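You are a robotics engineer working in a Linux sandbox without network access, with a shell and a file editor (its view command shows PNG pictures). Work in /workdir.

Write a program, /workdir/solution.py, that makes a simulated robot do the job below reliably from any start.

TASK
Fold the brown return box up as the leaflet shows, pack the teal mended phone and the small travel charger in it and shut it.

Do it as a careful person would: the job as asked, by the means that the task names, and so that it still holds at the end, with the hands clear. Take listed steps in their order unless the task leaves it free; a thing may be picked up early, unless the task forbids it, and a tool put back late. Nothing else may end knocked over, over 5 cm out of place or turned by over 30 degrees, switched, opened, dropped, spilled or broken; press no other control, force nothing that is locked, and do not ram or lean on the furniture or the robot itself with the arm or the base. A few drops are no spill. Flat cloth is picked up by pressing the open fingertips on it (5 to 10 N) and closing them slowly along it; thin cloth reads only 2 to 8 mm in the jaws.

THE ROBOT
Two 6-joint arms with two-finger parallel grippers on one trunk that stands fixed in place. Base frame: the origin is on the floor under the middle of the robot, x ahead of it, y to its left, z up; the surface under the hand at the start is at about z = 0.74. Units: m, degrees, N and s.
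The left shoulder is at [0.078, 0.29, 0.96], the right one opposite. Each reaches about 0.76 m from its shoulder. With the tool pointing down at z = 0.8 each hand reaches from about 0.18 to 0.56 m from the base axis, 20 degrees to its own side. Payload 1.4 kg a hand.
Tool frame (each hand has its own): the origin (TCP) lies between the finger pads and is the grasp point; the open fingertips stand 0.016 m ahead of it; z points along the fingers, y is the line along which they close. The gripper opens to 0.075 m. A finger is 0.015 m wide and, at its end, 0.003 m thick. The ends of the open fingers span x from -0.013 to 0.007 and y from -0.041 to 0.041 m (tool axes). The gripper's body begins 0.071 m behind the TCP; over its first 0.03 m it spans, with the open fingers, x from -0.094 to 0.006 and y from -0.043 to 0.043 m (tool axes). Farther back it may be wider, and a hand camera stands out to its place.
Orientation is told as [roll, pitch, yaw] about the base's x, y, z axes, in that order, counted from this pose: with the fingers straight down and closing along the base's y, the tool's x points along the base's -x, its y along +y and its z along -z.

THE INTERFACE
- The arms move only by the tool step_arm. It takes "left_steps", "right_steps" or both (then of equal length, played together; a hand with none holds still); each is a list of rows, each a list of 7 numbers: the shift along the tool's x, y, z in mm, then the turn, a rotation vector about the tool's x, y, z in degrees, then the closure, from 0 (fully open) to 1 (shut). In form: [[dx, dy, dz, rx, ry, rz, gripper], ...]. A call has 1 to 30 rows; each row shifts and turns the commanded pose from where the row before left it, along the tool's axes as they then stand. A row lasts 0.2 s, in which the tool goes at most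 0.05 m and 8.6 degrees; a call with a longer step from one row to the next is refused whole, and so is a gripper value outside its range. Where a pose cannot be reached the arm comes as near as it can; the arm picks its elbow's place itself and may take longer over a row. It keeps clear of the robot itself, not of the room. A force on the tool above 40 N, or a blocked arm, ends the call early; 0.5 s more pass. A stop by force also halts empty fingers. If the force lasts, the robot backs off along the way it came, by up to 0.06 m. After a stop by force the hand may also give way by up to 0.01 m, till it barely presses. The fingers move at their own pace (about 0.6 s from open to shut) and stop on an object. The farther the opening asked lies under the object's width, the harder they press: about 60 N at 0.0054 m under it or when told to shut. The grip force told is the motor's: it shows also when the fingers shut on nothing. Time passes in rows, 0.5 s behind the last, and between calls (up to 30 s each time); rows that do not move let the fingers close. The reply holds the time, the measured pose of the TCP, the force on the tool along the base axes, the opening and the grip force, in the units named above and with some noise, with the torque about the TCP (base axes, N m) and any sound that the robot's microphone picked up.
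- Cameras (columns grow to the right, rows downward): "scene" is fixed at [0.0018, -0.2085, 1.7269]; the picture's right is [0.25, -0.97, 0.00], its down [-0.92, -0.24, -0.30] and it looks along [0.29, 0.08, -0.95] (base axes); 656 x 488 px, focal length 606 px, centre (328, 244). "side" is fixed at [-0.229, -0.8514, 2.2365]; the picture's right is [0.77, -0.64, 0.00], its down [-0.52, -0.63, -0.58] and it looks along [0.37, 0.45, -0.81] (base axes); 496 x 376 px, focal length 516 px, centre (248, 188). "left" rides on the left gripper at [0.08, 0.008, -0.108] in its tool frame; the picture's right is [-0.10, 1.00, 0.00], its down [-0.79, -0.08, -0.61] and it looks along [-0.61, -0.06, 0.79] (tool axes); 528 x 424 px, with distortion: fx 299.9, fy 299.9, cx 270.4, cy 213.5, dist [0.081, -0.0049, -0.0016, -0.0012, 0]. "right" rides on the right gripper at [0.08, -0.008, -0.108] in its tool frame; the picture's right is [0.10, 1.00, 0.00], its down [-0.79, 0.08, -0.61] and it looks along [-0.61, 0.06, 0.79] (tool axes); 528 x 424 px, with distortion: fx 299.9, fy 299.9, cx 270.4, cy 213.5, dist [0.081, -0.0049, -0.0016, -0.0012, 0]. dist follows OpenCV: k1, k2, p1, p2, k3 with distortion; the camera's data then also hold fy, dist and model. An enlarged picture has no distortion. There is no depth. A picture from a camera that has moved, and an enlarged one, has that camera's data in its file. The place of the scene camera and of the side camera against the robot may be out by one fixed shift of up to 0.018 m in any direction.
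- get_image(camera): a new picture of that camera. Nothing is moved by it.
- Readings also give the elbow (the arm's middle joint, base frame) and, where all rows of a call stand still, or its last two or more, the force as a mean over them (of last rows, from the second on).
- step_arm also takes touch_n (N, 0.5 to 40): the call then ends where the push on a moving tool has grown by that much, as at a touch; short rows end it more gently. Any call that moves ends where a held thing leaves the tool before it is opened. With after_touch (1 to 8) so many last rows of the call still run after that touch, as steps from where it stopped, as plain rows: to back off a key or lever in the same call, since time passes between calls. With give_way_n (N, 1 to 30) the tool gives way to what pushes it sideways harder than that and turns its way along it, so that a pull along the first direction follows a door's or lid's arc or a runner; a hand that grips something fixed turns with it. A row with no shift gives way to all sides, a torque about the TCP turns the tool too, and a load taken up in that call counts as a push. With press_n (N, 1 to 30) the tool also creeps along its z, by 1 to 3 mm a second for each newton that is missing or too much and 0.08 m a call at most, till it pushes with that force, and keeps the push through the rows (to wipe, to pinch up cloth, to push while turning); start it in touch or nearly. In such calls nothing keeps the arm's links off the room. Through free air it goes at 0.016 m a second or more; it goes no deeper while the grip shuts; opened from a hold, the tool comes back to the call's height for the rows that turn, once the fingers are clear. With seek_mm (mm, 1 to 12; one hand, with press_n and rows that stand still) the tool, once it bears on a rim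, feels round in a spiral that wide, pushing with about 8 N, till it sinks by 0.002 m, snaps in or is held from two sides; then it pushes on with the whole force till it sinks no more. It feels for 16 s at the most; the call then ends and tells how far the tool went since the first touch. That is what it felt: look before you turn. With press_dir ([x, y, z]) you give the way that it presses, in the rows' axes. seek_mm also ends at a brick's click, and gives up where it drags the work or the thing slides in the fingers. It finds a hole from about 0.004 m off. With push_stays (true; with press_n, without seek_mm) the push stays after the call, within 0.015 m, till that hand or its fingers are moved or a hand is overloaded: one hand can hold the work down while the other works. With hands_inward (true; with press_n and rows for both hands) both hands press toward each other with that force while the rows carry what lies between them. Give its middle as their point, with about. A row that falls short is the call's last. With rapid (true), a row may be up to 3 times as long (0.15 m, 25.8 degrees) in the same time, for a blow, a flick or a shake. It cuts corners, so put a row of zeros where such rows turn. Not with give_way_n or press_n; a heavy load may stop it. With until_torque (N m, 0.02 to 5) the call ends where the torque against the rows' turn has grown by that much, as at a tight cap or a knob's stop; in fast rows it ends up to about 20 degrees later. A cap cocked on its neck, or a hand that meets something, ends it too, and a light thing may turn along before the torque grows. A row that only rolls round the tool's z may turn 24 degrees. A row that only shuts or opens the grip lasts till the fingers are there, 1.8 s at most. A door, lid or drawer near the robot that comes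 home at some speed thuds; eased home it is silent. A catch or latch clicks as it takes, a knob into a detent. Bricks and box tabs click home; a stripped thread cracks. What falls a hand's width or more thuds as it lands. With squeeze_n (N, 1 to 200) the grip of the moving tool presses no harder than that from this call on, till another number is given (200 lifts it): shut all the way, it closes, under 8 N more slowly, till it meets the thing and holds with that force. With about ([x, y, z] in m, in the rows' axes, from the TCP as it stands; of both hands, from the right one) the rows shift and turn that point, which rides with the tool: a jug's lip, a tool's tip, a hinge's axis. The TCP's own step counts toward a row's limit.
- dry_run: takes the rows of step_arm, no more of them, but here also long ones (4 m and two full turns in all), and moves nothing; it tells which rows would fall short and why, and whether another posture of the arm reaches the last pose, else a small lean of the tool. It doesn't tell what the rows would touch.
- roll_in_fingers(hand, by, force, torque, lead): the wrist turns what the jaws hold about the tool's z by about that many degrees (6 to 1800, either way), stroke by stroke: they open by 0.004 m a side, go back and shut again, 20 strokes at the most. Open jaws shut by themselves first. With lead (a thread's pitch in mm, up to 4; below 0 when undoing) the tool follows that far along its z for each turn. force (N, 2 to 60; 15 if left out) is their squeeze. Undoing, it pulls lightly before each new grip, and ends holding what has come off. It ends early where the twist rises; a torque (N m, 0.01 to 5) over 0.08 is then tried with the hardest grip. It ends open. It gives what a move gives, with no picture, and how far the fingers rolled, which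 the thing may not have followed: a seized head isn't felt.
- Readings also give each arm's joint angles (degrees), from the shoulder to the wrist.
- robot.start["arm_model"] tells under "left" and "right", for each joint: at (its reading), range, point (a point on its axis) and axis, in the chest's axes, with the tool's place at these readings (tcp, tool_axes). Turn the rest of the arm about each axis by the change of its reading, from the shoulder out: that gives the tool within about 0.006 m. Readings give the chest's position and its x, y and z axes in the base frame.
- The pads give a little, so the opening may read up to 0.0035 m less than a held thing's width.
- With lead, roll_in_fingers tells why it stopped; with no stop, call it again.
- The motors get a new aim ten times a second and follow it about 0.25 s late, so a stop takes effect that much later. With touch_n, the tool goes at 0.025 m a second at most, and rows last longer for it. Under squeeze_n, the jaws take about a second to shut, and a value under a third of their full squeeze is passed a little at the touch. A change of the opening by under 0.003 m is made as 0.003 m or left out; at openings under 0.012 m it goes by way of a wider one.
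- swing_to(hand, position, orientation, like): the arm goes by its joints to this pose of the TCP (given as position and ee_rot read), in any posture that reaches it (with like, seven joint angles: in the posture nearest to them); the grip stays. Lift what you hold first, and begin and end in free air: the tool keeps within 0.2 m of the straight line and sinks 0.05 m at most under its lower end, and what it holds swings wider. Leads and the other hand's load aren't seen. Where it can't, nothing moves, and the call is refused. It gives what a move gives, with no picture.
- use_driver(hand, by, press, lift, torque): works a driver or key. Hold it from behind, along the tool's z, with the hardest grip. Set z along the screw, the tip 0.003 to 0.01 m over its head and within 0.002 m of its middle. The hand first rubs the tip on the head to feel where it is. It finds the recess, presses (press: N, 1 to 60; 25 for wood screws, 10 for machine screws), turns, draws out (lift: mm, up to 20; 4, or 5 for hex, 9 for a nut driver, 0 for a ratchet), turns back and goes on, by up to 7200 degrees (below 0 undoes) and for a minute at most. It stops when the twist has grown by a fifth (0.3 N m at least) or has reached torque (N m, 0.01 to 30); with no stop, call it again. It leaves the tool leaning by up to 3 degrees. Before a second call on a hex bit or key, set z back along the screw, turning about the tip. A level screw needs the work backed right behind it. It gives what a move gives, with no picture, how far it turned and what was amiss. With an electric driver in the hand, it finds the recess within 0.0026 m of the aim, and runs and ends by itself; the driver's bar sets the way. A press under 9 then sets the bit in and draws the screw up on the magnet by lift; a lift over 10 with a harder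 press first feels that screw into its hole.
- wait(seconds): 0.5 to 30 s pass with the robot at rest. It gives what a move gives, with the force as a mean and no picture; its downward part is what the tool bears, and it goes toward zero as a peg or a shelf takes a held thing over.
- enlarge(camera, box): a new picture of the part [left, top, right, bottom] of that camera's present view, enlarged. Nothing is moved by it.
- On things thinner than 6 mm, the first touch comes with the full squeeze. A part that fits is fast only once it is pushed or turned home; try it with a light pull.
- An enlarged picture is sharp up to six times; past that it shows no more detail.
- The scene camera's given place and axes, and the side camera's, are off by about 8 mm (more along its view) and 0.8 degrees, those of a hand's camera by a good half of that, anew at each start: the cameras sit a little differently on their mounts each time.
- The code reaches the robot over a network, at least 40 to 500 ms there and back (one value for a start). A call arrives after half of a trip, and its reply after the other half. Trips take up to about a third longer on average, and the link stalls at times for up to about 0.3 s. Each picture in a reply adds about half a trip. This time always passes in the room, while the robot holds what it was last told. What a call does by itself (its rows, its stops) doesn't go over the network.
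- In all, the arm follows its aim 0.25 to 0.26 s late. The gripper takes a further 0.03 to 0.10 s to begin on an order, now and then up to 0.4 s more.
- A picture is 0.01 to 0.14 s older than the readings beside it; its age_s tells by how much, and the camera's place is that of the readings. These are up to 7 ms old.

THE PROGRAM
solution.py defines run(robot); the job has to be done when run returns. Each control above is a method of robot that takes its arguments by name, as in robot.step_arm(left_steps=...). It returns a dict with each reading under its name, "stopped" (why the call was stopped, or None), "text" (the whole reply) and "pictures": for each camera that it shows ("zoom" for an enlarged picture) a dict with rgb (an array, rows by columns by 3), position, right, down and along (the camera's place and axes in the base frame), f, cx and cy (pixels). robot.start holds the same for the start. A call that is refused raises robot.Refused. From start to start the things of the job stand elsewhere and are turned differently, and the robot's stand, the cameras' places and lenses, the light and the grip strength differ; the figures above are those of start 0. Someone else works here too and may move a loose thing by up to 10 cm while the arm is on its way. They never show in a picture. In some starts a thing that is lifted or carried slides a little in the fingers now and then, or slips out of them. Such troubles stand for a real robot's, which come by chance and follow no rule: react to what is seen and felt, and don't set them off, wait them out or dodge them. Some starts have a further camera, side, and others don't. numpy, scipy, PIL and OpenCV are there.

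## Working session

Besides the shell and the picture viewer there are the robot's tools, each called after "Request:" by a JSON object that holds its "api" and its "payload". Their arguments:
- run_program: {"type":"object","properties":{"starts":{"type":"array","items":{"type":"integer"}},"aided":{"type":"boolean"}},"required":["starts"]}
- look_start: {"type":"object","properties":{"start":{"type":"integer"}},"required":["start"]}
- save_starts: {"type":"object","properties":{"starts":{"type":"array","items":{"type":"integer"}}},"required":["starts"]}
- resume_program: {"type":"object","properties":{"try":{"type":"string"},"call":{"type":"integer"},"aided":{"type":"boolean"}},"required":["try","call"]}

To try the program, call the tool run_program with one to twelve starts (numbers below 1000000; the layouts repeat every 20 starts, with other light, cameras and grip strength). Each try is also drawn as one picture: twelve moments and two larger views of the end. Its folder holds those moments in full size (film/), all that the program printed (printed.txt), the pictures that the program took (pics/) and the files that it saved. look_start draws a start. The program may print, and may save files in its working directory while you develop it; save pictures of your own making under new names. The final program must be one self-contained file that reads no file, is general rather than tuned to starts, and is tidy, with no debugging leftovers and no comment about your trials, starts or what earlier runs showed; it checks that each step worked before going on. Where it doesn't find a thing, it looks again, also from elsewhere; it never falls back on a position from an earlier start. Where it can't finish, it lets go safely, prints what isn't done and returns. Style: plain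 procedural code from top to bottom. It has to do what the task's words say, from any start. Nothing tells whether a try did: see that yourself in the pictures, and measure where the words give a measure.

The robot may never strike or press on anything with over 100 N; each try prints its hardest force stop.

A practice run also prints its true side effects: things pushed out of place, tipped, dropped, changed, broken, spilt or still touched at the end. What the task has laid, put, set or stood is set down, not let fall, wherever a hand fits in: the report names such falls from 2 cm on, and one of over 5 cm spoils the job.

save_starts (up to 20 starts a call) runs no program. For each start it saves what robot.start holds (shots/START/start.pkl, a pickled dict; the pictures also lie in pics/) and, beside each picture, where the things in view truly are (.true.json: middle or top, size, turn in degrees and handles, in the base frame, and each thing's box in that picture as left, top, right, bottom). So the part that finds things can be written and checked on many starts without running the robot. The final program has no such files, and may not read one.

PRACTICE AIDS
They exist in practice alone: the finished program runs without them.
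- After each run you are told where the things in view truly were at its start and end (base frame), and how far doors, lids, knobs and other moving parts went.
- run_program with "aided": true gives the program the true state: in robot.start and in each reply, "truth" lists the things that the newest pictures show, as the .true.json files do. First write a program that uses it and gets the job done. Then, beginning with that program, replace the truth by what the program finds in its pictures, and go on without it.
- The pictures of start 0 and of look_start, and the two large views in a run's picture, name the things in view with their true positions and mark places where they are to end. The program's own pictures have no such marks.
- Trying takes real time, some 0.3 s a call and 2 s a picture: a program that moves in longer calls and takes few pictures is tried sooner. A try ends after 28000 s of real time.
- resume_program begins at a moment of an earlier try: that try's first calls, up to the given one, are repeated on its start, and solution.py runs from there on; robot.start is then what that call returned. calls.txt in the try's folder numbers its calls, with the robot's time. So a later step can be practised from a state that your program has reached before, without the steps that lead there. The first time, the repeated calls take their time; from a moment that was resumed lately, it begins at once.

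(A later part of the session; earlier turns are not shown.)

```bash
cd /workdir && cat src/a_core.py src/b_see.py
```

```text
import itertools
import re

import cv2
import numpy as np
from scipy.optimize import least_squares
from scipy.spatial.transform import Rotation

HANDS = ("left", "right")
DEG = np.pi / 180
UP = np.array([0.0, 0.0, 1.0])
BOARD_Z = 0.746          # the top of the work board; the calibration ties both arms to this plane
CARD = 0.0028            # thickness of the card

S = {}                   # all that the program has learnt so far


class GiveUp(Exception):
    """One try at a step has failed."""


class Unfinished(Exception):
    """The job cannot be finished."""


# ---------------------------------------------------------------- poses

def rx(a):
    c, s = np.cos(a), np.sin(a)
    return np.array([[1, 0, 0], [0, c, -s], [0, s, c]])


def ry(a):
    c, s = np.cos(a), np.sin(a)
    return np.array([[c, 0, s], [0, 1, 0], [-s, 0, c]])


def rz(a):
    c, s = np.cos(a), np.sin(a)
    return np.array([[c, -s, 0], [s, c, 0], [0, 0, 1]])


def rot(v):
    return cv2.Rodrigues(np.asarray(v, float))[0]


def rotvec(R):
    return Rotation.from_matrix(R).as_rotvec()


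def frame(R=np.eye(3), p=(0, 0, 0)):
    T = np.eye(4)
    T[:3, :3] = R
    T[:3, 3] = p
    return T


def inv(T):
    return frame(T[:3, :3].T, -T[:3, :3].T @ T[:3, 3])


def nudge(x):
    return frame(rot(x[3:]), x[:3])


def carry(T, X):
    return np.asarray(X) @ T[:3, :3].T + T[:3, 3]


def shifted(T, d):
    return frame(T[:3, :3], T[:3, 3] + d)


def unit(v):
    return np.asarray(v, float) / np.linalg.norm(v)


def norm(v):
    return float(np.linalg.norm(v))


def wrap(a):
    return (a + np.pi) % (2 * np.pi) - np.pi


def yaw_of(T):
    return np.arctan2(T[1, 0], T[0, 0])


def between(A, B, t):
    return frame(A[:3, :3] @ rot(t * rotvec(A[:3, :3].T @ B[:3, :3])), A[:3, 3] + t * (B[:3, 3] - A[:3, 3]))


def tool(fingers, camera_side):
    """Tool axes with the fingers along one direction and the hand camera toward another."""
    z = unit(fingers)
    x = unit(np.asarray(camera_side, float) - z * (z @ camera_side))
    return np.stack([x, np.cross(z, x), z], 1)


def toward(heading):
    return np.array([np.cos(heading * DEG), np.sin(heading * DEG), 0.0])


def leaning(heading, tilt, camera_heading):
    """Tool axes of a hand whose top leans toward one heading and whose camera stands toward another (degrees)."""
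    return rot(np.cross(UP, toward(heading)) * tilt * DEG) @ tool(-UP, toward(camera_heading))


# ---------------------------------------------------------------- the arms

ARM_FOOT = {"left": np.array([0.06, 0.3, 0.96]), "right": np.array([0.06, -0.3, 0.96])}
SHOULDER, UPPER_ARM, FOREARM, FOREARM_BEND, WRIST = 0.02, 0.264, 0.2522, 13.76 * DEG, 0.074
TCP = np.array([0.044, 0, 0.1663])                       # from the wrist's middle, tool axes
TIP = frame(p=(0, 0, 0.016))                             # the fingertips, from the TCP
POINT_DOWN = np.diag([-1.0, 1.0, -1.0])
LOWEST = np.array([-120, -30, 22, -86, -84, -115]) * DEG
HIGHEST = np.array([120, 110, 165, 86, 84, 115]) * DEG
STIFFNESS = np.array([80, 80, 80, 10, 10, 10.0])         # N m / rad
FRICTION = np.array([0.31, 0.3, 0.5, 0.51, 0.58, 0.6]) * DEG             # how far a joint trails its aim,
FRICTION_BY_LOAD = np.array([0, 0.083, 0.043, 0.32, 0.75, 0]) * DEG      # and how much farther for each N m of weight
WEIGHTS = np.array([14.7, 9.8, 4.9, 8.8])                # N, at the elbow, the wrist's two joints and the hand
BACKLASH = np.array([0.18, 0.07, 0.05, 0.0, 0.07, 0.1]) * DEG


def links(hand, q):
    """Shoulder, elbow, the wrist's two joints and the TCP's pose at the joint angles q."""
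    A = rz(q[0])
    shoulder = ARM_FOOT[hand] + A[:, 0] * SHOULDER
    elbow = shoulder + A @ ry(q[1])[:, 2] * UPPER_ARM
    pitch = elbow + A @ ry(q[1] + q[2] - FOREARM_BEND)[:, 2] * FOREARM
    B = A @ ry(q[1] + q[2] + q[3])
    wrist = pitch + B[:, 2] * WRIST
    R = B @ rx(q[4]) @ rz(q[5])
    return shoulder, elbow, pitch, wrist, frame(R, wrist + R @ TCP)


def forward(hand, q):
    return links(hand, q)[4]


def inverse(hand, T):
    W = T[:3, 3] - T[:3, :3] @ TCP - ARM_FOOT[hand]
    turn = np.arctan2(W[1], W[0])
    W, R = rz(-turn) @ W, rz(-turn) @ T[:3, :3]
    pitch = np.arctan2(R[0, 2], R[2, 2]) % (2 * np.pi)
    M = ry(-pitch) @ R
    x, z = W[0] - SHOULDER - WRIST * np.sin(pitch), W[2] - WRIST * np.cos(pitch)
    bend = np.arccos(np.clip((x * x + z * z - UPPER_ARM ** 2 - FOREARM ** 2) / (2 * UPPER_ARM * FOREARM), -1, 1))
    lift = np.arctan2(x, z) - np.arctan2(FOREARM * np.sin(bend), UPPER_ARM + FOREARM * np.cos(bend))
    bend += FOREARM_BEND
    return np.array([turn, lift, bend, pitch - lift - bend, np.arctan2(-M[1, 2], M[2, 2]), np.arctan2(-M[0, 1], M[0, 0])])


def foot_error(hand, fix):
    foot = frame(p=ARM_FOOT[hand])
    return foot @ nudge(fix[6:12]) @ inv(foot)


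def true_tip(hand, q, side=0.0, fix=None):
    """Where the fingertips truly are at these motor angles; side tells where each joint sits in its play."""
    fix = S[hand]["fix"] if fix is None else fix
    return foot_error(hand, fix) @ forward(hand, q + fix[:6] - BACKLASH * side) @ TIP


def joints_for(hand, T):
    fix = S[hand]["fix"]
    return inverse(hand, inv(foot_error(hand, fix)) @ T @ inv(TIP)) - fix[:6]


def joints_in_range(hand, T):
    """Joint angles for this pose; where the arm is too short or the wrist too bent, the hand tilts about its fingertips."""
    q = joints_for(hand, T)
    axis = rz(q[0])[:, 1]
    for tilt in np.arange(0.5, 40, 0.5):
        if q[2] > LOWEST[2] - DEG and q[3] < HIGHEST[3] + DEG:
            break
        q = joints_for(hand, frame(rot(-axis * tilt * DEG) @ T[:3, :3], T[:3, 3]))
    return np.clip(q, LOWEST - DEG, HIGHEST + DEG)


def camera_room(T):
    """How far the hand camera stays from the robot's shelf at this pose."""
    x, _, z = carry(T, (0.08, 0, -0.124))
    return max(x - 0.19, z - 0.9)


def joint_slack(hand, T):
    """How far, in degrees, the nearest joint stays from its end at this pose."""
    q = joints_for(hand, T)
    return min((q - LOWEST).min(), (HIGHEST - q).min()) / DEG


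def slack(hand, T):
    """The joints' slack, or less where the camera has little room; 2 mm of that count as a degree."""
    return min(joint_slack(hand, T), camera_room(T) / 0.002)


def play_side(hand):
    return np.tanh((S[hand]["aim"] - S[hand]["q"]) / (0.2 * DEG))


def tip(hand):
    return true_tip(hand, S[hand]["q"], play_side(hand))


def give(hand, q, force, point=None):
    """How far the soft joints give when the hand pushes with this force at this point (the fingertips if None)."""
    T = true_tip(hand, q)
    own = np.zeros(3) if point is None else carry(inv(T), point)
    return np.array([carry(true_tip(hand, q + e * 1e-5), own) - carry(T, own) for e in np.eye(6)]) @ force / 1e-5 / STIFFNESS


def friction(hand, q):
    def energy(q):
        _, elbow, pitch, wrist, T = links(hand, q)
        return WEIGHTS @ (elbow[2], pitch[2], wrist[2], carry(T, (-0.04, 0, -0.1))[2])

    return FRICTION + FRICTION_BY_LOAD * np.abs(np.array([energy(q + e * 1e-4) for e in np.eye(6)]) - energy(q)) / 1e-4


def read_pose(reply, hand):
    R = Rotation.from_euler("xyz", reply[hand + "_ee_rot"], degrees=True).as_matrix() @ POINT_DOWN
    return frame(R, reply[hand + "_position"])


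def note(reply):
    S["reply"] = reply
    S["clicks"] = S.get("clicks", 0) + "".join(re.findall(r"heard:.*", reply["text"])).count("click")
    for hand in HANDS:
        S[hand]["q"] = inverse(hand, read_pose(reply, hand))
        S[hand]["width"] = reply[hand + "_width"]


def swing(hand, T):
    """A free move to an absolute pose, after which the arm's aim is known exactly."""
    q = joints_for(hand, T)
    pose = forward(hand, q)
    angles = Rotation.from_matrix(pose[:3, :3] @ POINT_DOWN).as_euler("xyz", degrees=True)
    note(S["robot"].swing_to(hand=hand, position=pose[:3, 3].tolist(), orientation=angles.tolist()))
    S[hand].update(aim=q, goal=T, astray=False, load=np.zeros(6))


def rows_between(hand, a, b, parts, grip):
    poses = [forward(hand, q) for q in np.linspace(a, b, parts + 1)]
    steps = [inv(A) @ B for A, B in zip(poses, poses[1:])]
    return [[*(D[:3, 3] * 1000).tolist(), *(rotvec(D[:3, :3]) / DEG).tolist(), float(grip)] for D in steps]


def short_rows(text):
    """The numbers of the rows that a reply names as out of reach."""
    return [int(n) for rows in re.findall(r"(?:fall short|as far as the arm can): row ([\d, ]+)", text) for n in rows.split(",")]


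def send(aims, grips=None, **options):
    """Play lists of joint aims, one row each, or more where a row would be too long."""
    count = max(len(a) for a in aims.values())
    done = 0
    while done < count:
        rows, owner = {hand: [] for hand in aims}, []
        for i in range(done, count):
            ends = {hand: np.clip(a[min(i, len(a) - 1)], LOWEST - DEG, HIGHEST + DEG) for hand, a in aims.items()}
            steps = [inv(forward(hand, S[hand]["aim"])) @ forward(hand, q) for hand, q in ends.items()]
            parts = int(max(max(norm(D[:3, 3]) / 0.045, norm(rotvec(D[:3, :3])) / (7.8 * DEG)) for D in steps)) + 1
            if owner and len(owner) + parts > 30:
                break
            for hand, q in ends.items():
                if grips and hand in grips:
                    S[hand]["grip"] = grips[hand][min(i, len(grips[hand]) - 1)]
                rows[hand] += rows_between(hand, S[hand]["aim"], q, parts, S[hand]["grip"])
                S[hand]["aim"] = q
            owner += [i] * parts
        was = {h: S[h]["q"] for h in HANDS}
        reply = S["robot"].step_arm(**{hand + "_steps": r for hand, r in rows.items()}, **options)
        note(reply); log(aims, was)
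        done = owner[-1] + 1
        if reply["stopped"]:
            if not S.get("quiet"): print("STOP", where(), reply["stopped"][11:70])
            others = {hand: [S[hand]["aim"]] * 3 for hand in HANDS if hand not in aims and S[hand]["load"].any()}
            for hand in HANDS:
                S[hand].update(aim=S[hand]["q"], astray=True)
            if "left the tool" not in reply["stopped"]:
                for hand in HANDS:
                    S[hand]["load"] = np.zeros(6)
                raise GiveUp(reply["stopped"])
            if others:
                send(others)
            done = owner[min(int(re.search(r"row (\d+)", reply["stopped"])[1]), len(owner)) - 1]
        elif short_rows(reply["text"]):
            print("SHORT", where(), [l[:5] + re.sub("the arm would|short by| degrees", "", l[58:]) for l in reply["text"].splitlines() if "reach" in l])
            for hand in aims:
                S[hand].update(aim=S[hand]["q"] + S[hand]["load"], astray=True)
            if max(map(float, re.findall(r"short by ([\d.]+) m", reply["text"])), default=1) > 0.012:
                raise GiveUp("a hand could not get to its place")


def aims_along(hand, poses, pushes=None, leeway=0.046):
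    """Joint aims that lead the soft, rubbing joints through these poses; pushes lists a force and its point for each.
    A push is cut down where the aim would lie so far off that the arm counts as blocked."""
    arm = S[hand]
    side = np.clip((arm["aim"] - arm["q"] - arm["load"]) / friction(hand, arm["q"]), -1, 1)
    last, aims = arm["q"], []
    for i, T in enumerate(poses):
        q = joints_in_range(hand, T)
        force, point = pushes[i][0] if pushes else (np.zeros(3), None)
        load = give(hand, q, force, point)
        side = np.clip(side + (q - last) / (0.12 * DEG), -1, 1)
        lead = (friction(hand, q) + BACKLASH) * side
        while norm((forward(hand, q + lead + load) - forward(hand, q))[:3, 3]) > min(leeway + 0.0046 * norm(force), 0.124):
            force, load = 0.97 * force, 0.97 * load
        aims.append(q + lead + load)
        arm["load"] = load
        last = q
    arm["goal"] = poses[-1]
    return aims


def line(A, B, pace=0.02):
    turn = norm(rotvec(A[:3, :3].T @ B[:3, :3]))
    n = int(max(norm(B[:3, 3] - A[:3, 3]) / pace, turn / (7 * DEG))) + 1
    return [between(A, B, (i + 1) / n) for i in range(n)]


def route(hand, stations, pace=0.02):
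    poses, last = [], tip(hand)
    for T in stations:
        poses += line(last, T, pace)
        last = T
    return poses


def follow(hand, poses, pushes=None, grip=None, rest=0, leeway=0.046):
    aims = aims_along(hand, poses, pushes, leeway)
    send({hand: aims + aims[-1:] * rest}, None if grip is None else {hand: np.atleast_1d(grip)})


def press_on(hand, poses, pushes):
    """Build up a strong push; a stretched arm that then counts as blocked pushes less."""
    try:
        follow(hand, poses, pushes, rest=2, leeway=0.07)
    except GiveUp:
        follow(hand, poses[-6:], pushes[-6:], rest=2)


def track(hand, poses, pushes, piece=3, most=7.0, grips=None, behind=1.0, extra=np.zeros(6)):
    """Follow a path against a load: after every few rows, what the joints lag behind is added to their aims, and returned.
    Where the fingertips are farther behind than is allowed, the path waits for them."""
    arm = S[hand]
    aims = aims_along(hand, poses, pushes)
    limit = np.abs([give(hand, arm["q"], most * e) for e in np.eye(3)]).max(0) + 0.5 * DEG
    for i in range(0, len(poses), piece):
        part = aims[i:i + piece]
        T = poses[i + len(part) - 1]
        for gain in (0.7, 1, 1, 1, 1):
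            send({hand: [a + extra for a in part]}, None if grips is None else {hand: grips[i:i + piece][-len(part):]})
            extra = np.clip(extra + gain * (joints_in_range(hand, T) + BACKLASH * play_side(hand) - arm["q"]), -limit, limit)
            if S.get("trace") == "polar" and "H" in S: polar(hand, S["H"], str(np.int32(np.round((tip(hand) - T)[:3, 3] @ S["H"][:3, :3] * 1000))))
            elif S.get("trace") in HANDS: trace(hand, T)
            if norm((T - tip(hand))[:3, 3]) < behind:
                break
            part = part[-1:]
    arm["load"] = arm["load"] + extra
    return extra


def ease_off(hand, poses):
    """Follow these poses while the push that the hand has built up fades away."""
    load = S[hand]["load"]
    aims = aims_along(hand, poses)
    send({hand: [a + load * share for a, share in zip(aims, np.linspace(1, 0, len(aims) + 1)[1:])]})


def settle(hand, T=None, within=0.0012):
    """Correct the aim until the fingertips rest at T."""
    arm = S[hand]
    T = arm["goal"] = arm["goal"] if T is None else T
    for allowed in (0.035, 0.018, 0.012):
        off = (tip(hand) - T)[:3, 3]
        if norm(off) < within:
            return True
        if norm(np.r_[off[:2], max(off[2], 0.4 * off[2])]) > allowed:
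            peek("blocked", hand); print("off", where(), (tip(hand) - T)[:3, 3] * 1000, arm["q"] / DEG, (arm["aim"] - arm["q"]) / DEG, (joints_for(hand, T) - arm["q"]) / DEG, allowed)
            raise GiveUp(f"something is in the way of the {hand} hand")
        error = joints_in_range(hand, T) + BACKLASH * play_side(hand) - arm["q"]
        lead = (arm["aim"] - arm["q"] - arm["load"]) * np.sign(error)
< truncated lines 386-536 >
... (0.06, 0.055, 0.065)):
        shapes.append(np.vstack([a + ball * radius, b + ball * radius]))
    return shapes


def robot_mask(picture):
    """The part of a picture that the robot may cover."""
    mask = np.zeros(picture["rgb"].shape[:2], np.uint8)
    for hand in HANDS:
        shapes = arm_shapes(hand)
        for shape in shapes[:9] if picture.get("hand") == hand else shapes:
            X = carry(inv(picture["pose"]), shape)
            if (X[:, 2] > 0.01).sum() > 2:
                spots = np.clip(pixels(picture, X[X[:, 2] > 0.01]), -5000, 5000)
                cv2.fillConvexPoly(mask, cv2.convexHull(spots.astype(np.int32)), 1)
    grow = 9 if S.get("calibrated") else 31
    return cv2.dilate(mask, np.ones((grow, grow), np.uint8)) > 0


def sample(image, spots):
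    spots = spots.astype(np.float32)
    return cv2.remap(image, spots[..., 0], spots[..., 1], cv2.INTER_LINEAR, borderValue=(np.nan,) * 3)


def brownness(picture):
    rgb = cv2.GaussianBlur(picture["rgb"].astype(np.float32), (0, 0), 0.7)
    return rgb[..., 0] - rgb[..., 2]


def steepest_fall(image, spots, normals, reach):
    """How far along each normal the image falls most steeply, and by how much."""
    steps = np.arange(-reach - 1, reach + 1.01, 0.5)
    profile = sample(image, spots[:, None] + steps[None, :, None] * normals[:, None])
    fall = profile[:, :-4] - profile[:, 4:]
    seen = np.isfinite(fall[:, fall.shape[1] // 2])
    fall = np.nan_to_num(fall)
    i, k = np.arange(len(fall)), np.clip(fall.argmax(1), 1, fall.shape[1] - 2)
    a, b, c = fall[i, k - 1], fall[i, k], fall[i, k + 1]
    return steps[2:-2][k] + 0.5 * np.clip(0.5 * (a - c) / np.minimum(a - 2 * b + c, -1e-6), -1, 1), b * seen


def from_above(picture, image, xs, ys, z):
    """The image as a map of the plane at height z: rows along x, columns along y."""
    x, y = np.meshgrid(xs, ys, indexing="ij")
    X = carry(inv(picture["pose"]), np.stack([x, y, np.full_like(x, z)], -1))
    spots = pixels(picture, X)
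    spots[X[..., 2] < 0.02] = -9
    return sample(image, spots)


def warmth(picture):
    rgb = cv2.GaussianBlur(picture["rgb"].astype(np.float32), (0, 0), 0.8)
    return (rgb[..., 0] - rgb[..., 2]) / (rgb[..., 0] + rgb[..., 2] + 10)


def search_blank(picture):
    """The best match of the blank's outline on the table, and how clearly it stands out."""
    cell, half = 0.005, 56
    xs, ys = np.arange(-0.1, 1.0, cell), np.arange(-0.5, 0.75, cell)
    image = warmth(picture)
    image[picture["hidden"]] = np.nan
    view = from_above(picture, image, xs, ys, BOARD_Z + CARD)
    known = np.isfinite(view).astype(np.float32)
    view = np.nan_to_num(view)
    best = (-1, None)
    for yaw in np.arange(0, 360, 5) * DEG:
        inside = np.zeros((2 * half + 1,) * 2, np.uint8)
        cv2.fillPoly(inside, [np.int32(((OUTLINE @ rz(yaw)[:2, :2].T)[:, ::-1] / cell + half) * 16)], 1, shift=4)
        around = cv2.dilate(inside, np.ones((9, 9), np.uint8)) - inside
        rim = inside - cv2.erode(inside, np.ones((9, 9), np.uint8))
        means = []
        for part in (rim, around):
            part = (part / part.sum()).astype(np.float32)
            share = cv2.matchTemplate(known, part, cv2.TM_CCORR)
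            means.append(cv2.matchTemplate(view, part, cv2.TM_CCORR) / np.maximum(share, 0.01))
        score = (means[0] - means[1]) * np.sqrt(np.clip(share, 0, 1)) * (share > 0.4)
        i, j = np.unravel_index(score.argmax(), score.shape)
        if score[i, j] > best[0]:
            best = (score[i, j], lying(xs[i + half], ys[j + half], yaw))
    return best


def aim_roughly(picture, image, pose, points, normals):
    """Turn the camera, and move it along its view, so that the blank's outline best parts the card from what lies around it."""
    turns = Rotation.from_rotvec(corners(range(-10, 11), range(-10, 11), range(-6, 7, 2)) * 1000 * DEG).as_matrix()
    best = (-np.inf, pose)
    for nearer in (0, 0.015, -0.015, 0.03, -0.03, 0.045):
        T = shifted(pose, -unit(pose[:3, 3]) * nearer)
        inner, outer = (carry(T, np.c_[points, 0 * points[:, 0]] + s * normals) @ turns.transpose(0, 2, 1) for s in (-0.004, 0.004))
        fall = sample(image, pixels(picture, inner)) - sample(image, pixels(picture, outer))
        scores = np.nansum(fall, 1) / (np.isfinite(fall).sum(1) + 40)
        if scores.max() > best[0]:
            best = (scores.max(), frame(turns[scores.argmax()]) @ T)
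    return best[1]


def fit_blank(picture, guess):
    """The flat blank's pose in the camera's axes, by its outline, with the weight that it deserves."""
    points, normals = edge_samples(OUTLINE, 0.003, 0.008)
    keep = (np.abs(np.abs(points[:, 0]) - 0.0835) > 0.0035) | (np.abs(points[:, 1]) > 0.11)
    points, normals = points[keep], np.c_[normals[keep], np.zeros(keep.sum())]
    image = brownness(picture)
    image[picture["hidden"]] = np.nan
    pose = inv(picture["pose"]) @ guess
    if "hand" in picture:
        pose = aim_roughly(picture, image, pose, points[::2], normals[::2])
    first = pose
    for reach in (24, 16, 16, 12, 8, 5, 3, 3) if "hand" in picture else (30, 20, 10, 5, 3, 3):
        facing = ((inv(pose)[:2, 3] - points) * normals[:, :2]).sum(1) > 0
        X = np.c_[points, np.where(facing, -CARD / 2, CARD / 2)]
        spots = pixels(picture, carry(pose, X))
        along = pixels(picture, carry(pose, X + np.cross(UP, normals) * 0.001)) - spots
        across = along[:, ::-1] * (1, -1) / np.maximum(np.linalg.norm(along, axis=1), 1e-9)[:, None]
        across *= np.sign((across * (pixels(picture, carry(pose, X + normals * 0.001)) - spots)).sum(1))[:, None]
        offset, fall = steepest_fall(image, spots, across, reach)
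        good = (fall > 8) & (carry(pose, X)[:, 2] > 0.02)
        if good.sum() < 40:
            return None
        X, across, found = X[good], across[good], (spots + offset[:, None] * across)[good]
        for _ in range(4):
            misses = [((pixels(picture, carry(pose @ nudge(x), X)) - found) * across).sum(1)
                      for x in np.vstack([np.zeros(6), np.eye(6) * 1e-5])]
            miss, J = misses[0], (np.array(misses[1:]) - misses[0]).T / 1e-5
            weight = 1 / (1 + (miss / max(0.5, reach / 6)) ** 2) ** (2 if reach < 8 else 1)
            H = J.T @ (J * weight[:, None])
            prior = np.diag([1e3, 1e3, 1e3, 1e3, 1e3, 1e2]) * reach ** 2
            moved = inv(first) @ pose
            pull = prior @ np.r_[moved[:3, 3], rotvec(moved[:3, :3])]
            pose = pose @ nudge(-np.linalg.solve(H + prior, J.T @ (weight * miss) + pull))
    close = np.abs(miss) < 1
    if close.sum() < 50 or close.mean() < 0.7:
        return None
    return pose, np.linalg.inv(H + np.eye(6))


def find_edge(picture, image, T, along, across, slopes, least):
    """The line along T's x at which the board gives way to the bright table on its +y side: a frame on it, or None."""
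    view = from_above({**picture, "pose": inv(T) @ picture["pose"]}, image, along, across, 0)
    dark = np.maximum(np.roll(view, 12, 1), np.roll(view, 30, 1)) < 0.25
    rise = np.clip(np.nan_to_num(np.roll(view, -3, 1) - np.roll(view, 3, 1)), 0, 0.4) * (dark & (np.roll(view, -8, 1) > 0.2))
    rows = np.arange(len(along))
    lines = np.vstack([np.arange(30, len(across) - 10)[:, None] + np.int32(np.round(slope * along * 1000)) for slope in slopes])
    lines = np.clip(lines, 8, len(across) - 9)
    scores = rise[rows, lines].sum(1)
    if scores.max() < least:
        return None
    columns = lines[scores.argmax()]
    near = rise[rows[:, None], columns[:, None] + np.arange(-7, 8)] ** 2
    good = near.max(1) > 0.4 * np.percentile(near.max(1)[near.max(1) > 0], 70)
    found = (across[columns] + near @ np.arange(-7, 8) / np.maximum(near.sum(1), 1e-9) / 1000)[good]
    dx, dy, x, y = cv2.fitLine(np.float32(np.c_[along[good], found] * 1000), cv2.DIST_WELSCH, 1.0, 0.01, 0.001).ravel()
    slope = np.clip(dy / dx, min(slopes), max(slopes))
    return T @ frame(rz(np.arctan(slope)), (0, (y - x * slope) / 1000, 0))


def find_board(picture):
    """A frame on the board's left edge at about x = 0.4, whose y points off the board, and the x at which the board begins.
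    A near edge that the robot hides is too near to matter."""
    image = np.log(cv2.GaussianBlur(picture["rgb"].astype(np.float32).sum(2), (0, 0), 0.7) + 10)
    blank = np.zeros(image.shape, np.uint8)
    cv2.fillPoly(blank, [np.int32(project(picture, carry(S["box"], np.c_[OUTLINE, 0 * OUTLINE[:, 0]])))], 1)
    image[picture["hidden"] | (cv2.dilate(blank, np.ones((11, 11), np.uint8)) > 0)] = np.nan
    image -= np.nanpercentile(from_above(picture, image, np.arange(0.38, 0.52, 0.004), np.arange(-0.25, 0.12, 0.004), BOARD_Z), 35)
    slopes, first = np.arange(-0.16, 0.16, 0.004), -0.15
    start = frame(p=(0.4, 0, BOARD_Z))
    near = find_edge(picture, image, start @ frame(rz(90 * DEG)), np.arange(-0.33, 0.15, 0.004), np.arange(-0.08, 0.26, 0.001), slopes, 14)
    if near is not None:
        start = start @ frame(rz(yaw_of(near) - 90 * DEG))
        slopes, first = np.arange(-2, 3) * 0.004, (inv(start) @ near)[0, 3]
    edge = find_edge(picture, image, start, np.arange(first, first + 0.55, 0.004), np.arange(0.07, 0.46, 0.001), slopes, 3)
    if edge is None:
        return None, None
    return edge @ frame(p=(0.4 - edge[0, 3], 0, 0)), edge[0, 3] + first


def find_apexes(picture):
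    """The corners of the two open fingertips, where they show against something bright."""
    image = cv2.GaussianBlur(picture["rgb"][..., 0].astype(np.float32), (0, 0), 0.7)
    found = []
    for s in (-1, 1):
        T = inv(S[picture["hand"]]["mount"])
        guess = pixels(picture, carry(T, np.array([APEX * (1, s, 1), APEX * (1, s, 1) + (0, s * 0.0044, -0.024)])))
        x, y = guess[0].astype(int)
        patch = image[y - 50:y + 60, x - 45:x + 45]
        low, high = np.percentile(patch, [4, 60])
        dark = (patch < (low + high) / 2).astype(np.uint8)
        count, labels = cv2.connectedComponents(cv2.morphologyEx(dark, cv2.MORPH_OPEN, np.ones((4, 4), np.uint8)))
        finger = labels == np.bincount(labels[-1], minlength=count + 1)[1:].argmax() + 1
        rows, columns = np.nonzero(finger)
        if high < 2 * low or not len(rows) or not 10 < rows.min() < 90 or finger[rows.min() + 6].sum() > 22:
            return None
        top = np.array([columns[rows <= rows.min() + 1].mean() + x - 45, rows.min() + y - 50.0])
        down = unit(guess[1] - guess[0])
        out = s * np.array([down[1], -down[0]])
        edge = top + np.arange(7, 26)[:, None] * down
        offset, fall = steepest_fall(-image, edge, np.tile(out, (len(edge), 1)), 6)
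        slope, side = np.polyfit(np.arange(7, 26), offset, 1)
        end, fall_end = steepest_fall(-image, top + (side - np.arange(2, 4.1))[:, None] * out, np.tile(-down, (3, 1)), 4)
        if min(fall.min(), fall_end.min()) < 0.2 * (high - low) or abs(slope) > 0.15:
            return None
        found.append(top + side * out - end.mean() * down)
    return np.array(found)


# ---------------------------------------------------------------- calibration

APEX = np.array([0.005, 0.0406, -0.0003])      # outer corner of an open fingertip on the camera's side
# Per arm: joint zeros, shift and tilt of its foot, shift and turn of its camera on the mount.
FIX_GUESS = np.r_[np.zeros(10), -1.0 * DEG, np.zeros(7)]
FIX_SPREAD = np.r_[np.array([1, 1, 1, 3, 3, 3]) * DEG, [0.005] * 3, np.array([0.2, 0.3, 0.05]) * DEG,
                   [0.006] * 3, [0.4 * DEG] * 3]
SCENE_SPREAD = np.r_[[0.012] * 3, [0.8 * DEG] * 3]
VIEW_NOISE = np.diag(np.r_[[0.0005] * 3, [0.1 * DEG] * 3] ** 2)


def use_view(picture):
    """Add a picture of the flat blank to what the calibration goes by."""
    fit = fit_blank(picture, S["box"])
    if fit is None:
        return False
    hand = picture.get("hand")
    view = dict(seen=fit[0], weight=np.linalg.cholesky(np.linalg.inv(fit[1] + VIEW_NOISE)).T, spell=len(S["spells"]) - 1)
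    if hand:
        S[hand]["views"].append(dict(view, q=picture["q"], side=picture["side"]))
        apexes = find_apexes(picture) if picture["width"] > 0.074 else None
        if apexes is not None:
            S[hand]["apexes"].append(apexes)
            S[hand]["lens"] = {k: picture[k] for k in ("f", "fy", "cx", "cy", "dist") if k in picture}
    else:
        S["scene_views"].append(dict(view, pose=camera_frame(picture)))
    return True


def calibrate():
    """Find the errors of both arms and of the cameras, and the blank's places, that explain all views best."""
    def unpack(x):
        fixes = {hand: FIX_GUESS + FIX_SPREAD * x[18 * i:18 * i + 18] for i, hand in enumerate(HANDS)}
        return fixes, SCENE_SPREAD * x[36:42], [lying(*p) for p in x[42:].reshape(-1, 3) * 0.01]

    def misfit(view, camera, box):
        D = inv(view["seen"]) @ inv(camera) @ box
        return view["weight"] @ np.r_[D[:3, 3], cv2.Rodrigues(D[:3, :3])[0].ravel()]

    def misfits(x):
        fixes, scene, boxes = unpack(x)
        out = [misfit(v, v["pose"] @ nudge(scene), boxes[v["spell"]]) for v in S["scene_views"]]
        for hand in HANDS:
            out += [misfit(v, hand_camera(hand, v["q"], v["side"], fixes[hand]), boxes[v["spell"]]) for v in S[hand]["views"]]
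            if S[hand]["apexes"]:
                X = carry(inv(S[hand]["mount"] @ nudge(fixes[hand][12:])), [APEX * (1, -1, 1), APEX])
                out.append((pixels(S[hand]["lens"], X) - np.median(S[hand]["apexes"], 0)).ravel() / 0.4)
        return np.concatenate(out + [x[:42]])

    start = np.r_[S["errors"], np.ravel([(*T[:2, 3], yaw_of(T)) for T in S["spells"]]) * 100]
    result = least_squares(misfits, start, loss="soft_l1", f_scale=2.0, xtol=1e-5, ftol=1e-4, max_nfev=25)
    fixes, S["scene_fix"], S["spells"] = unpack(result.x)
    S["errors"], S["box"] = result.x[:42], S["spells"][-1]
    S["scene"]["pose"] = camera_frame(S["scene"]) @ nudge(S["scene_fix"])
    for hand in HANDS:
        S[hand]["fix"] = fixes[hand]
        for view in S[hand]["views"]:
            view["miss"] = np.abs(misfit(view, hand_camera(hand, view["q"], view["side"]), S["spells"][view["spell"]])).max()
    return result.fun


def review(hand, pictures):
    """Fit a hand's pictures once more with what they have taught, and leave out those that contradict the rest."""
    calibrate()
    views = S[hand]["views"] = []
    for picture in pictures:
        use_view(dict(picture, pose=hand_camera(hand, picture["q"], picture["side"])))
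    calibrate()
    while views and max(view["miss"] for view in views) > 5:
        views.pop(np.argmax([view["miss"] for view in views]))
        calibrate()


def viewpoint(hand, target, R, distance):
    """The fingertips' pose from which the hand camera has the target just ahead of the fingers."""
    return frame(R, target - R @ (S[hand]["mount"][:3, 3] + distance * unit([-0.38, 0, 0.92])))


def park(hand):
    return frame(tool(-UP, [-1, 0, 0]), (0.22, 0.46 if hand == "left" else -0.46, 0.96))
```

```bash
cd /workdir && sed -n 378,424p src/a_core.py; sed -n 1,118p src/b_see.py
```

```text
        off = (tip(hand) - T)[:3, 3]
        if norm(off) < within:
            return True
        if norm(np.r_[off[:2], max(off[2], 0.4 * off[2])]) > allowed:
            peek("blocked", hand); print("off", where(), (tip(hand) - T)[:3, 3] * 1000, arm["q"] / DEG, (arm["aim"] - arm["q"]) / DEG, (joints_for(hand, T) - arm["q"]) / DEG, allowed)
            raise GiveUp(f"something is in the way of the {hand} hand")
        error = joints_in_range(hand, T) + BACKLASH * play_side(hand) - arm["q"]
        lead = (arm["aim"] - arm["q"] - arm["load"]) * np.sign(error)
        lead = np.sign(error) * np.maximum(lead, 0.75 * friction(hand, arm["q"]))
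        off = np.abs(error) > np.array([0.06, 0.07, 0.08, 0.15, 0.15, 0.5]) * DEG
        rest = 0.5 * (arm["aim"] - arm["q"] - arm["load"])
        send({hand: [arm["q"] + arm["load"] + np.where(off, lead + error, rest)]})
    return norm(tip(hand)[:3, 3] - T[:3, 3]) < within


def go(hand, *stations, pace=0.03, grip=None, within=None):
    follow(hand, route(hand, stations, pace), grip=grip, rest=3 if within else 0)
    if within:
        settle(hand, within=within)


def push(hand, force, rows=3):
    """Push with the fingertips from where they are."""
    arm = S[hand]
    load = give(hand, arm["q"], force)
    aim = arm["q"] + load + friction(hand, arm["q"]) * np.clip(load / (0.5 * DEG), -1, 1)
    arm["load"] = load
    send({hand: list(np.linspace(arm["aim"], aim, rows + 1)[1:])})


def closure(width):
    return float(np.clip(1 - width / 0.075, 0, 1))


def set_grip(hand, closure, rows=3, **options):
    send({hand: [S[hand]["aim"]] * rows}, {hand: [closure]}, **options)


def begin(robot):
    S.clear()
    S["robot"] = robot
    for hand in HANDS:
        S[hand] = dict(fix=FIX_GUESS.copy(), grip=0.0, load=np.zeros(6), astray=True, views=[], apexes=[])
    note(robot.start)
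    for hand in HANDS:
        S[hand]["aim"] = S[hand]["q"]
        S[hand]["mount"] = inv(read_pose(robot.start, hand) @ TIP) @ camera_frame(robot.start["pictures"][hand])


# ---------------------------------------------------------------- the blank (mm; u to its right, v toward the lid)

HALF_OUTLINE = [
    (27.5, -145.3), (30.5, -148.3), (60.5, -148.3), (63, -145.3), (75.8, -145.3), (78.7, -107.7), (79, -102),
    (83.3, -102), (83.3, -68), (82, -62), (82.5, -59), (84.8, -59), (84.8, -109.3), (109.3, -109.3), (119, -89.5),
    (119, -59), (121, -59), (121, 59), (119, 59), (119, 85), (109, 105), (85, 105), (85, 59), (82, 59), (82, 102),
    (78.3, 102), (78.3, 107.3), (83.5, 108.2), (88.3, 111.3), (96.3, 119.5), (102.5, 129), (108.4, 141),
    (108.4, 195.5), (78.3, 208), (78.3, 215), (72.3, 215.5), (60.5, 245.3)]
OUTLINE = np.array(HALF_OUTLINE + [(-u, v) for u, v in HALF_OUTLINE[::-1]]) / 1000


def edge_samples(polygon, step, shortest):
    """Points along a polygon's longer edges, with the outward normals."""
    turn = np.sign(cv2.contourArea(polygon.astype(np.float32), True))
    points, normals = [], []
    for a, b in zip(polygon, np.roll(polygon, -1, 0)):
        length = norm(b - a)
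        if length >= shortest:
            n = max(1, int((length - 0.003) / step))
            for t in (np.arange(n) + 0.5) / n:
                points.append(a + (b - a) * (0.0015 + t * (length - 0.003)) / length)
                normals.append(turn * np.array([b[1] - a[1], a[0] - b[0]]) / length)
    return np.array(points), np.array(normals)


def lying(x, y, yaw):
    return frame(rz(yaw), (x, y, BOARD_Z + CARD / 2))


# ---------------------------------------------------------------- cameras

def camera_frame(picture):
    u, _, v = np.linalg.svd(np.stack([picture["right"], picture["down"], picture["along"]], 1))
    return frame(u @ v, picture["position"])


def pixels(picture, X):
    """Where points given in the camera's own axes fall in the picture."""
    depth = np.maximum(X[..., 2], 1e-3)
    x, y = X[..., 0] / depth, X[..., 1] / depth
    if picture.get("dist") is not None:
        k1, k2, p1, p2, k3 = picture["dist"]
        r2 = np.minimum(x * x + y * y, 4)
        k = 1 + r2 * (k1 + r2 * (k2 + r2 * k3))
        x, y = x * k + 2 * p1 * x * y + p2 * (r2 + 2 * x * x), y * k + p1 * (r2 + 2 * y * y) + 2 * p2 * x * y
    return np.stack([picture["cx"] + picture["f"] * x, picture["cy"] + picture.get("fy", picture["f"]) * y], -1)


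def project(picture, X):
    return pixels(picture, carry(inv(picture["pose"]), X))


def hand_camera(hand, q, side, fix=None):
    fix = S[hand]["fix"] if fix is None else fix
    return true_tip(hand, q, side, fix) @ S[hand]["mount"] @ nudge(fix[12:18])


def look(camera):
    picture = dict(S["robot"].get_image(camera=camera)["pictures"][camera])
    if camera in HANDS:
        picture.update(hand=camera, q=S[camera]["q"], side=play_side(camera), width=S[camera]["width"])
        picture["pose"] = hand_camera(camera, picture["q"], picture["side"])
    else:
        picture["pose"] = camera_frame(picture) @ nudge(S.get("scene_fix", np.zeros(6)))
    picture["hidden"] = robot_mask(picture)
    return picture


def look_closely(points):
    """An enlarged part of the scene camera's view that holds these points."""
    view = S["scene"]
    spots = project(view, points)
    middle, half = (spots.max(0) + spots.min(0)) / 2, (spots.max(0) - spots.min(0)) / 2 + 8
    size = np.array(view["rgb"].shape[1::-1])
    half = size * np.clip((half / size).max(), 1 / 12, 0.5)
    middle = np.clip(middle, half, size - half)
    box = [int(v) for v in (*(middle - half), *(middle + half))]
    picture = dict(S["robot"].enlarge(camera="scene", box=box)["pictures"]["zoom"])
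    picture["pose"] = camera_frame(picture) @ nudge(S.get("scene_fix", np.zeros(6)))
    picture["hidden"] = robot_mask(picture)
    return picture


def corners(xs, ys, zs):
    return np.array([(x, y, z) for x in xs for y in ys for z in zs]) / 1000


BODY = [corners((-80, 75), (-130, 130), (1480,)), corners((-90, 170), (-450, 450), (860,))]     # the robot's head and shelf


def hand_shapes(width):
    """Convex pieces of a gripper, in the axes of its fingertips."""
    shapes = []
    for s in (-1, 1):
        half = width * 500
        cuts = [corners((back, 7), (s * half, s * (half + thick)), (-depth,))
                for depth, back, thick in ((0, -6, 2.5), (29, -32, 8), (52, -55, 18), (77, -98, 28), (90, -98, 28))]
        shapes += [np.vstack(pair) for pair in zip(cuts, cuts[1:])]
    return shapes + [corners((-98, 10), (-48 - width * 100, 48 + width * 100), (-82, -112))]


def arm_shapes(hand):
    """Convex pieces of a whole arm as it stands, in the base frame."""
    T = tip(hand)
    shapes = [carry(T, s) for s in hand_shapes(S[hand]["width"])]
    shapes += [carry(T, corners((-80, -8), (-36, 36), (-110, -165))), carry(T, corners((-20, 80), (-2, 18), (-117, -133))),
               carry(T, corners((72, 112), (-20, 24), (-106, -146)))]
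    joints = links(hand, S[hand]["q"])[:4]
    ball = np.vstack([corners((-577, 577), (-577, 577), (-577, 577)), np.eye(3), -np.eye(3)])
    for a, b, radius in zip(joints, joints[1:], (0.06, 0.055, 0.065)):
        shapes.append(np.vstack([a + ball * radius, b + ball * radius]))
    return shapes


def robot_mask(picture):
    """The part of a picture that the robot may cover."""
```

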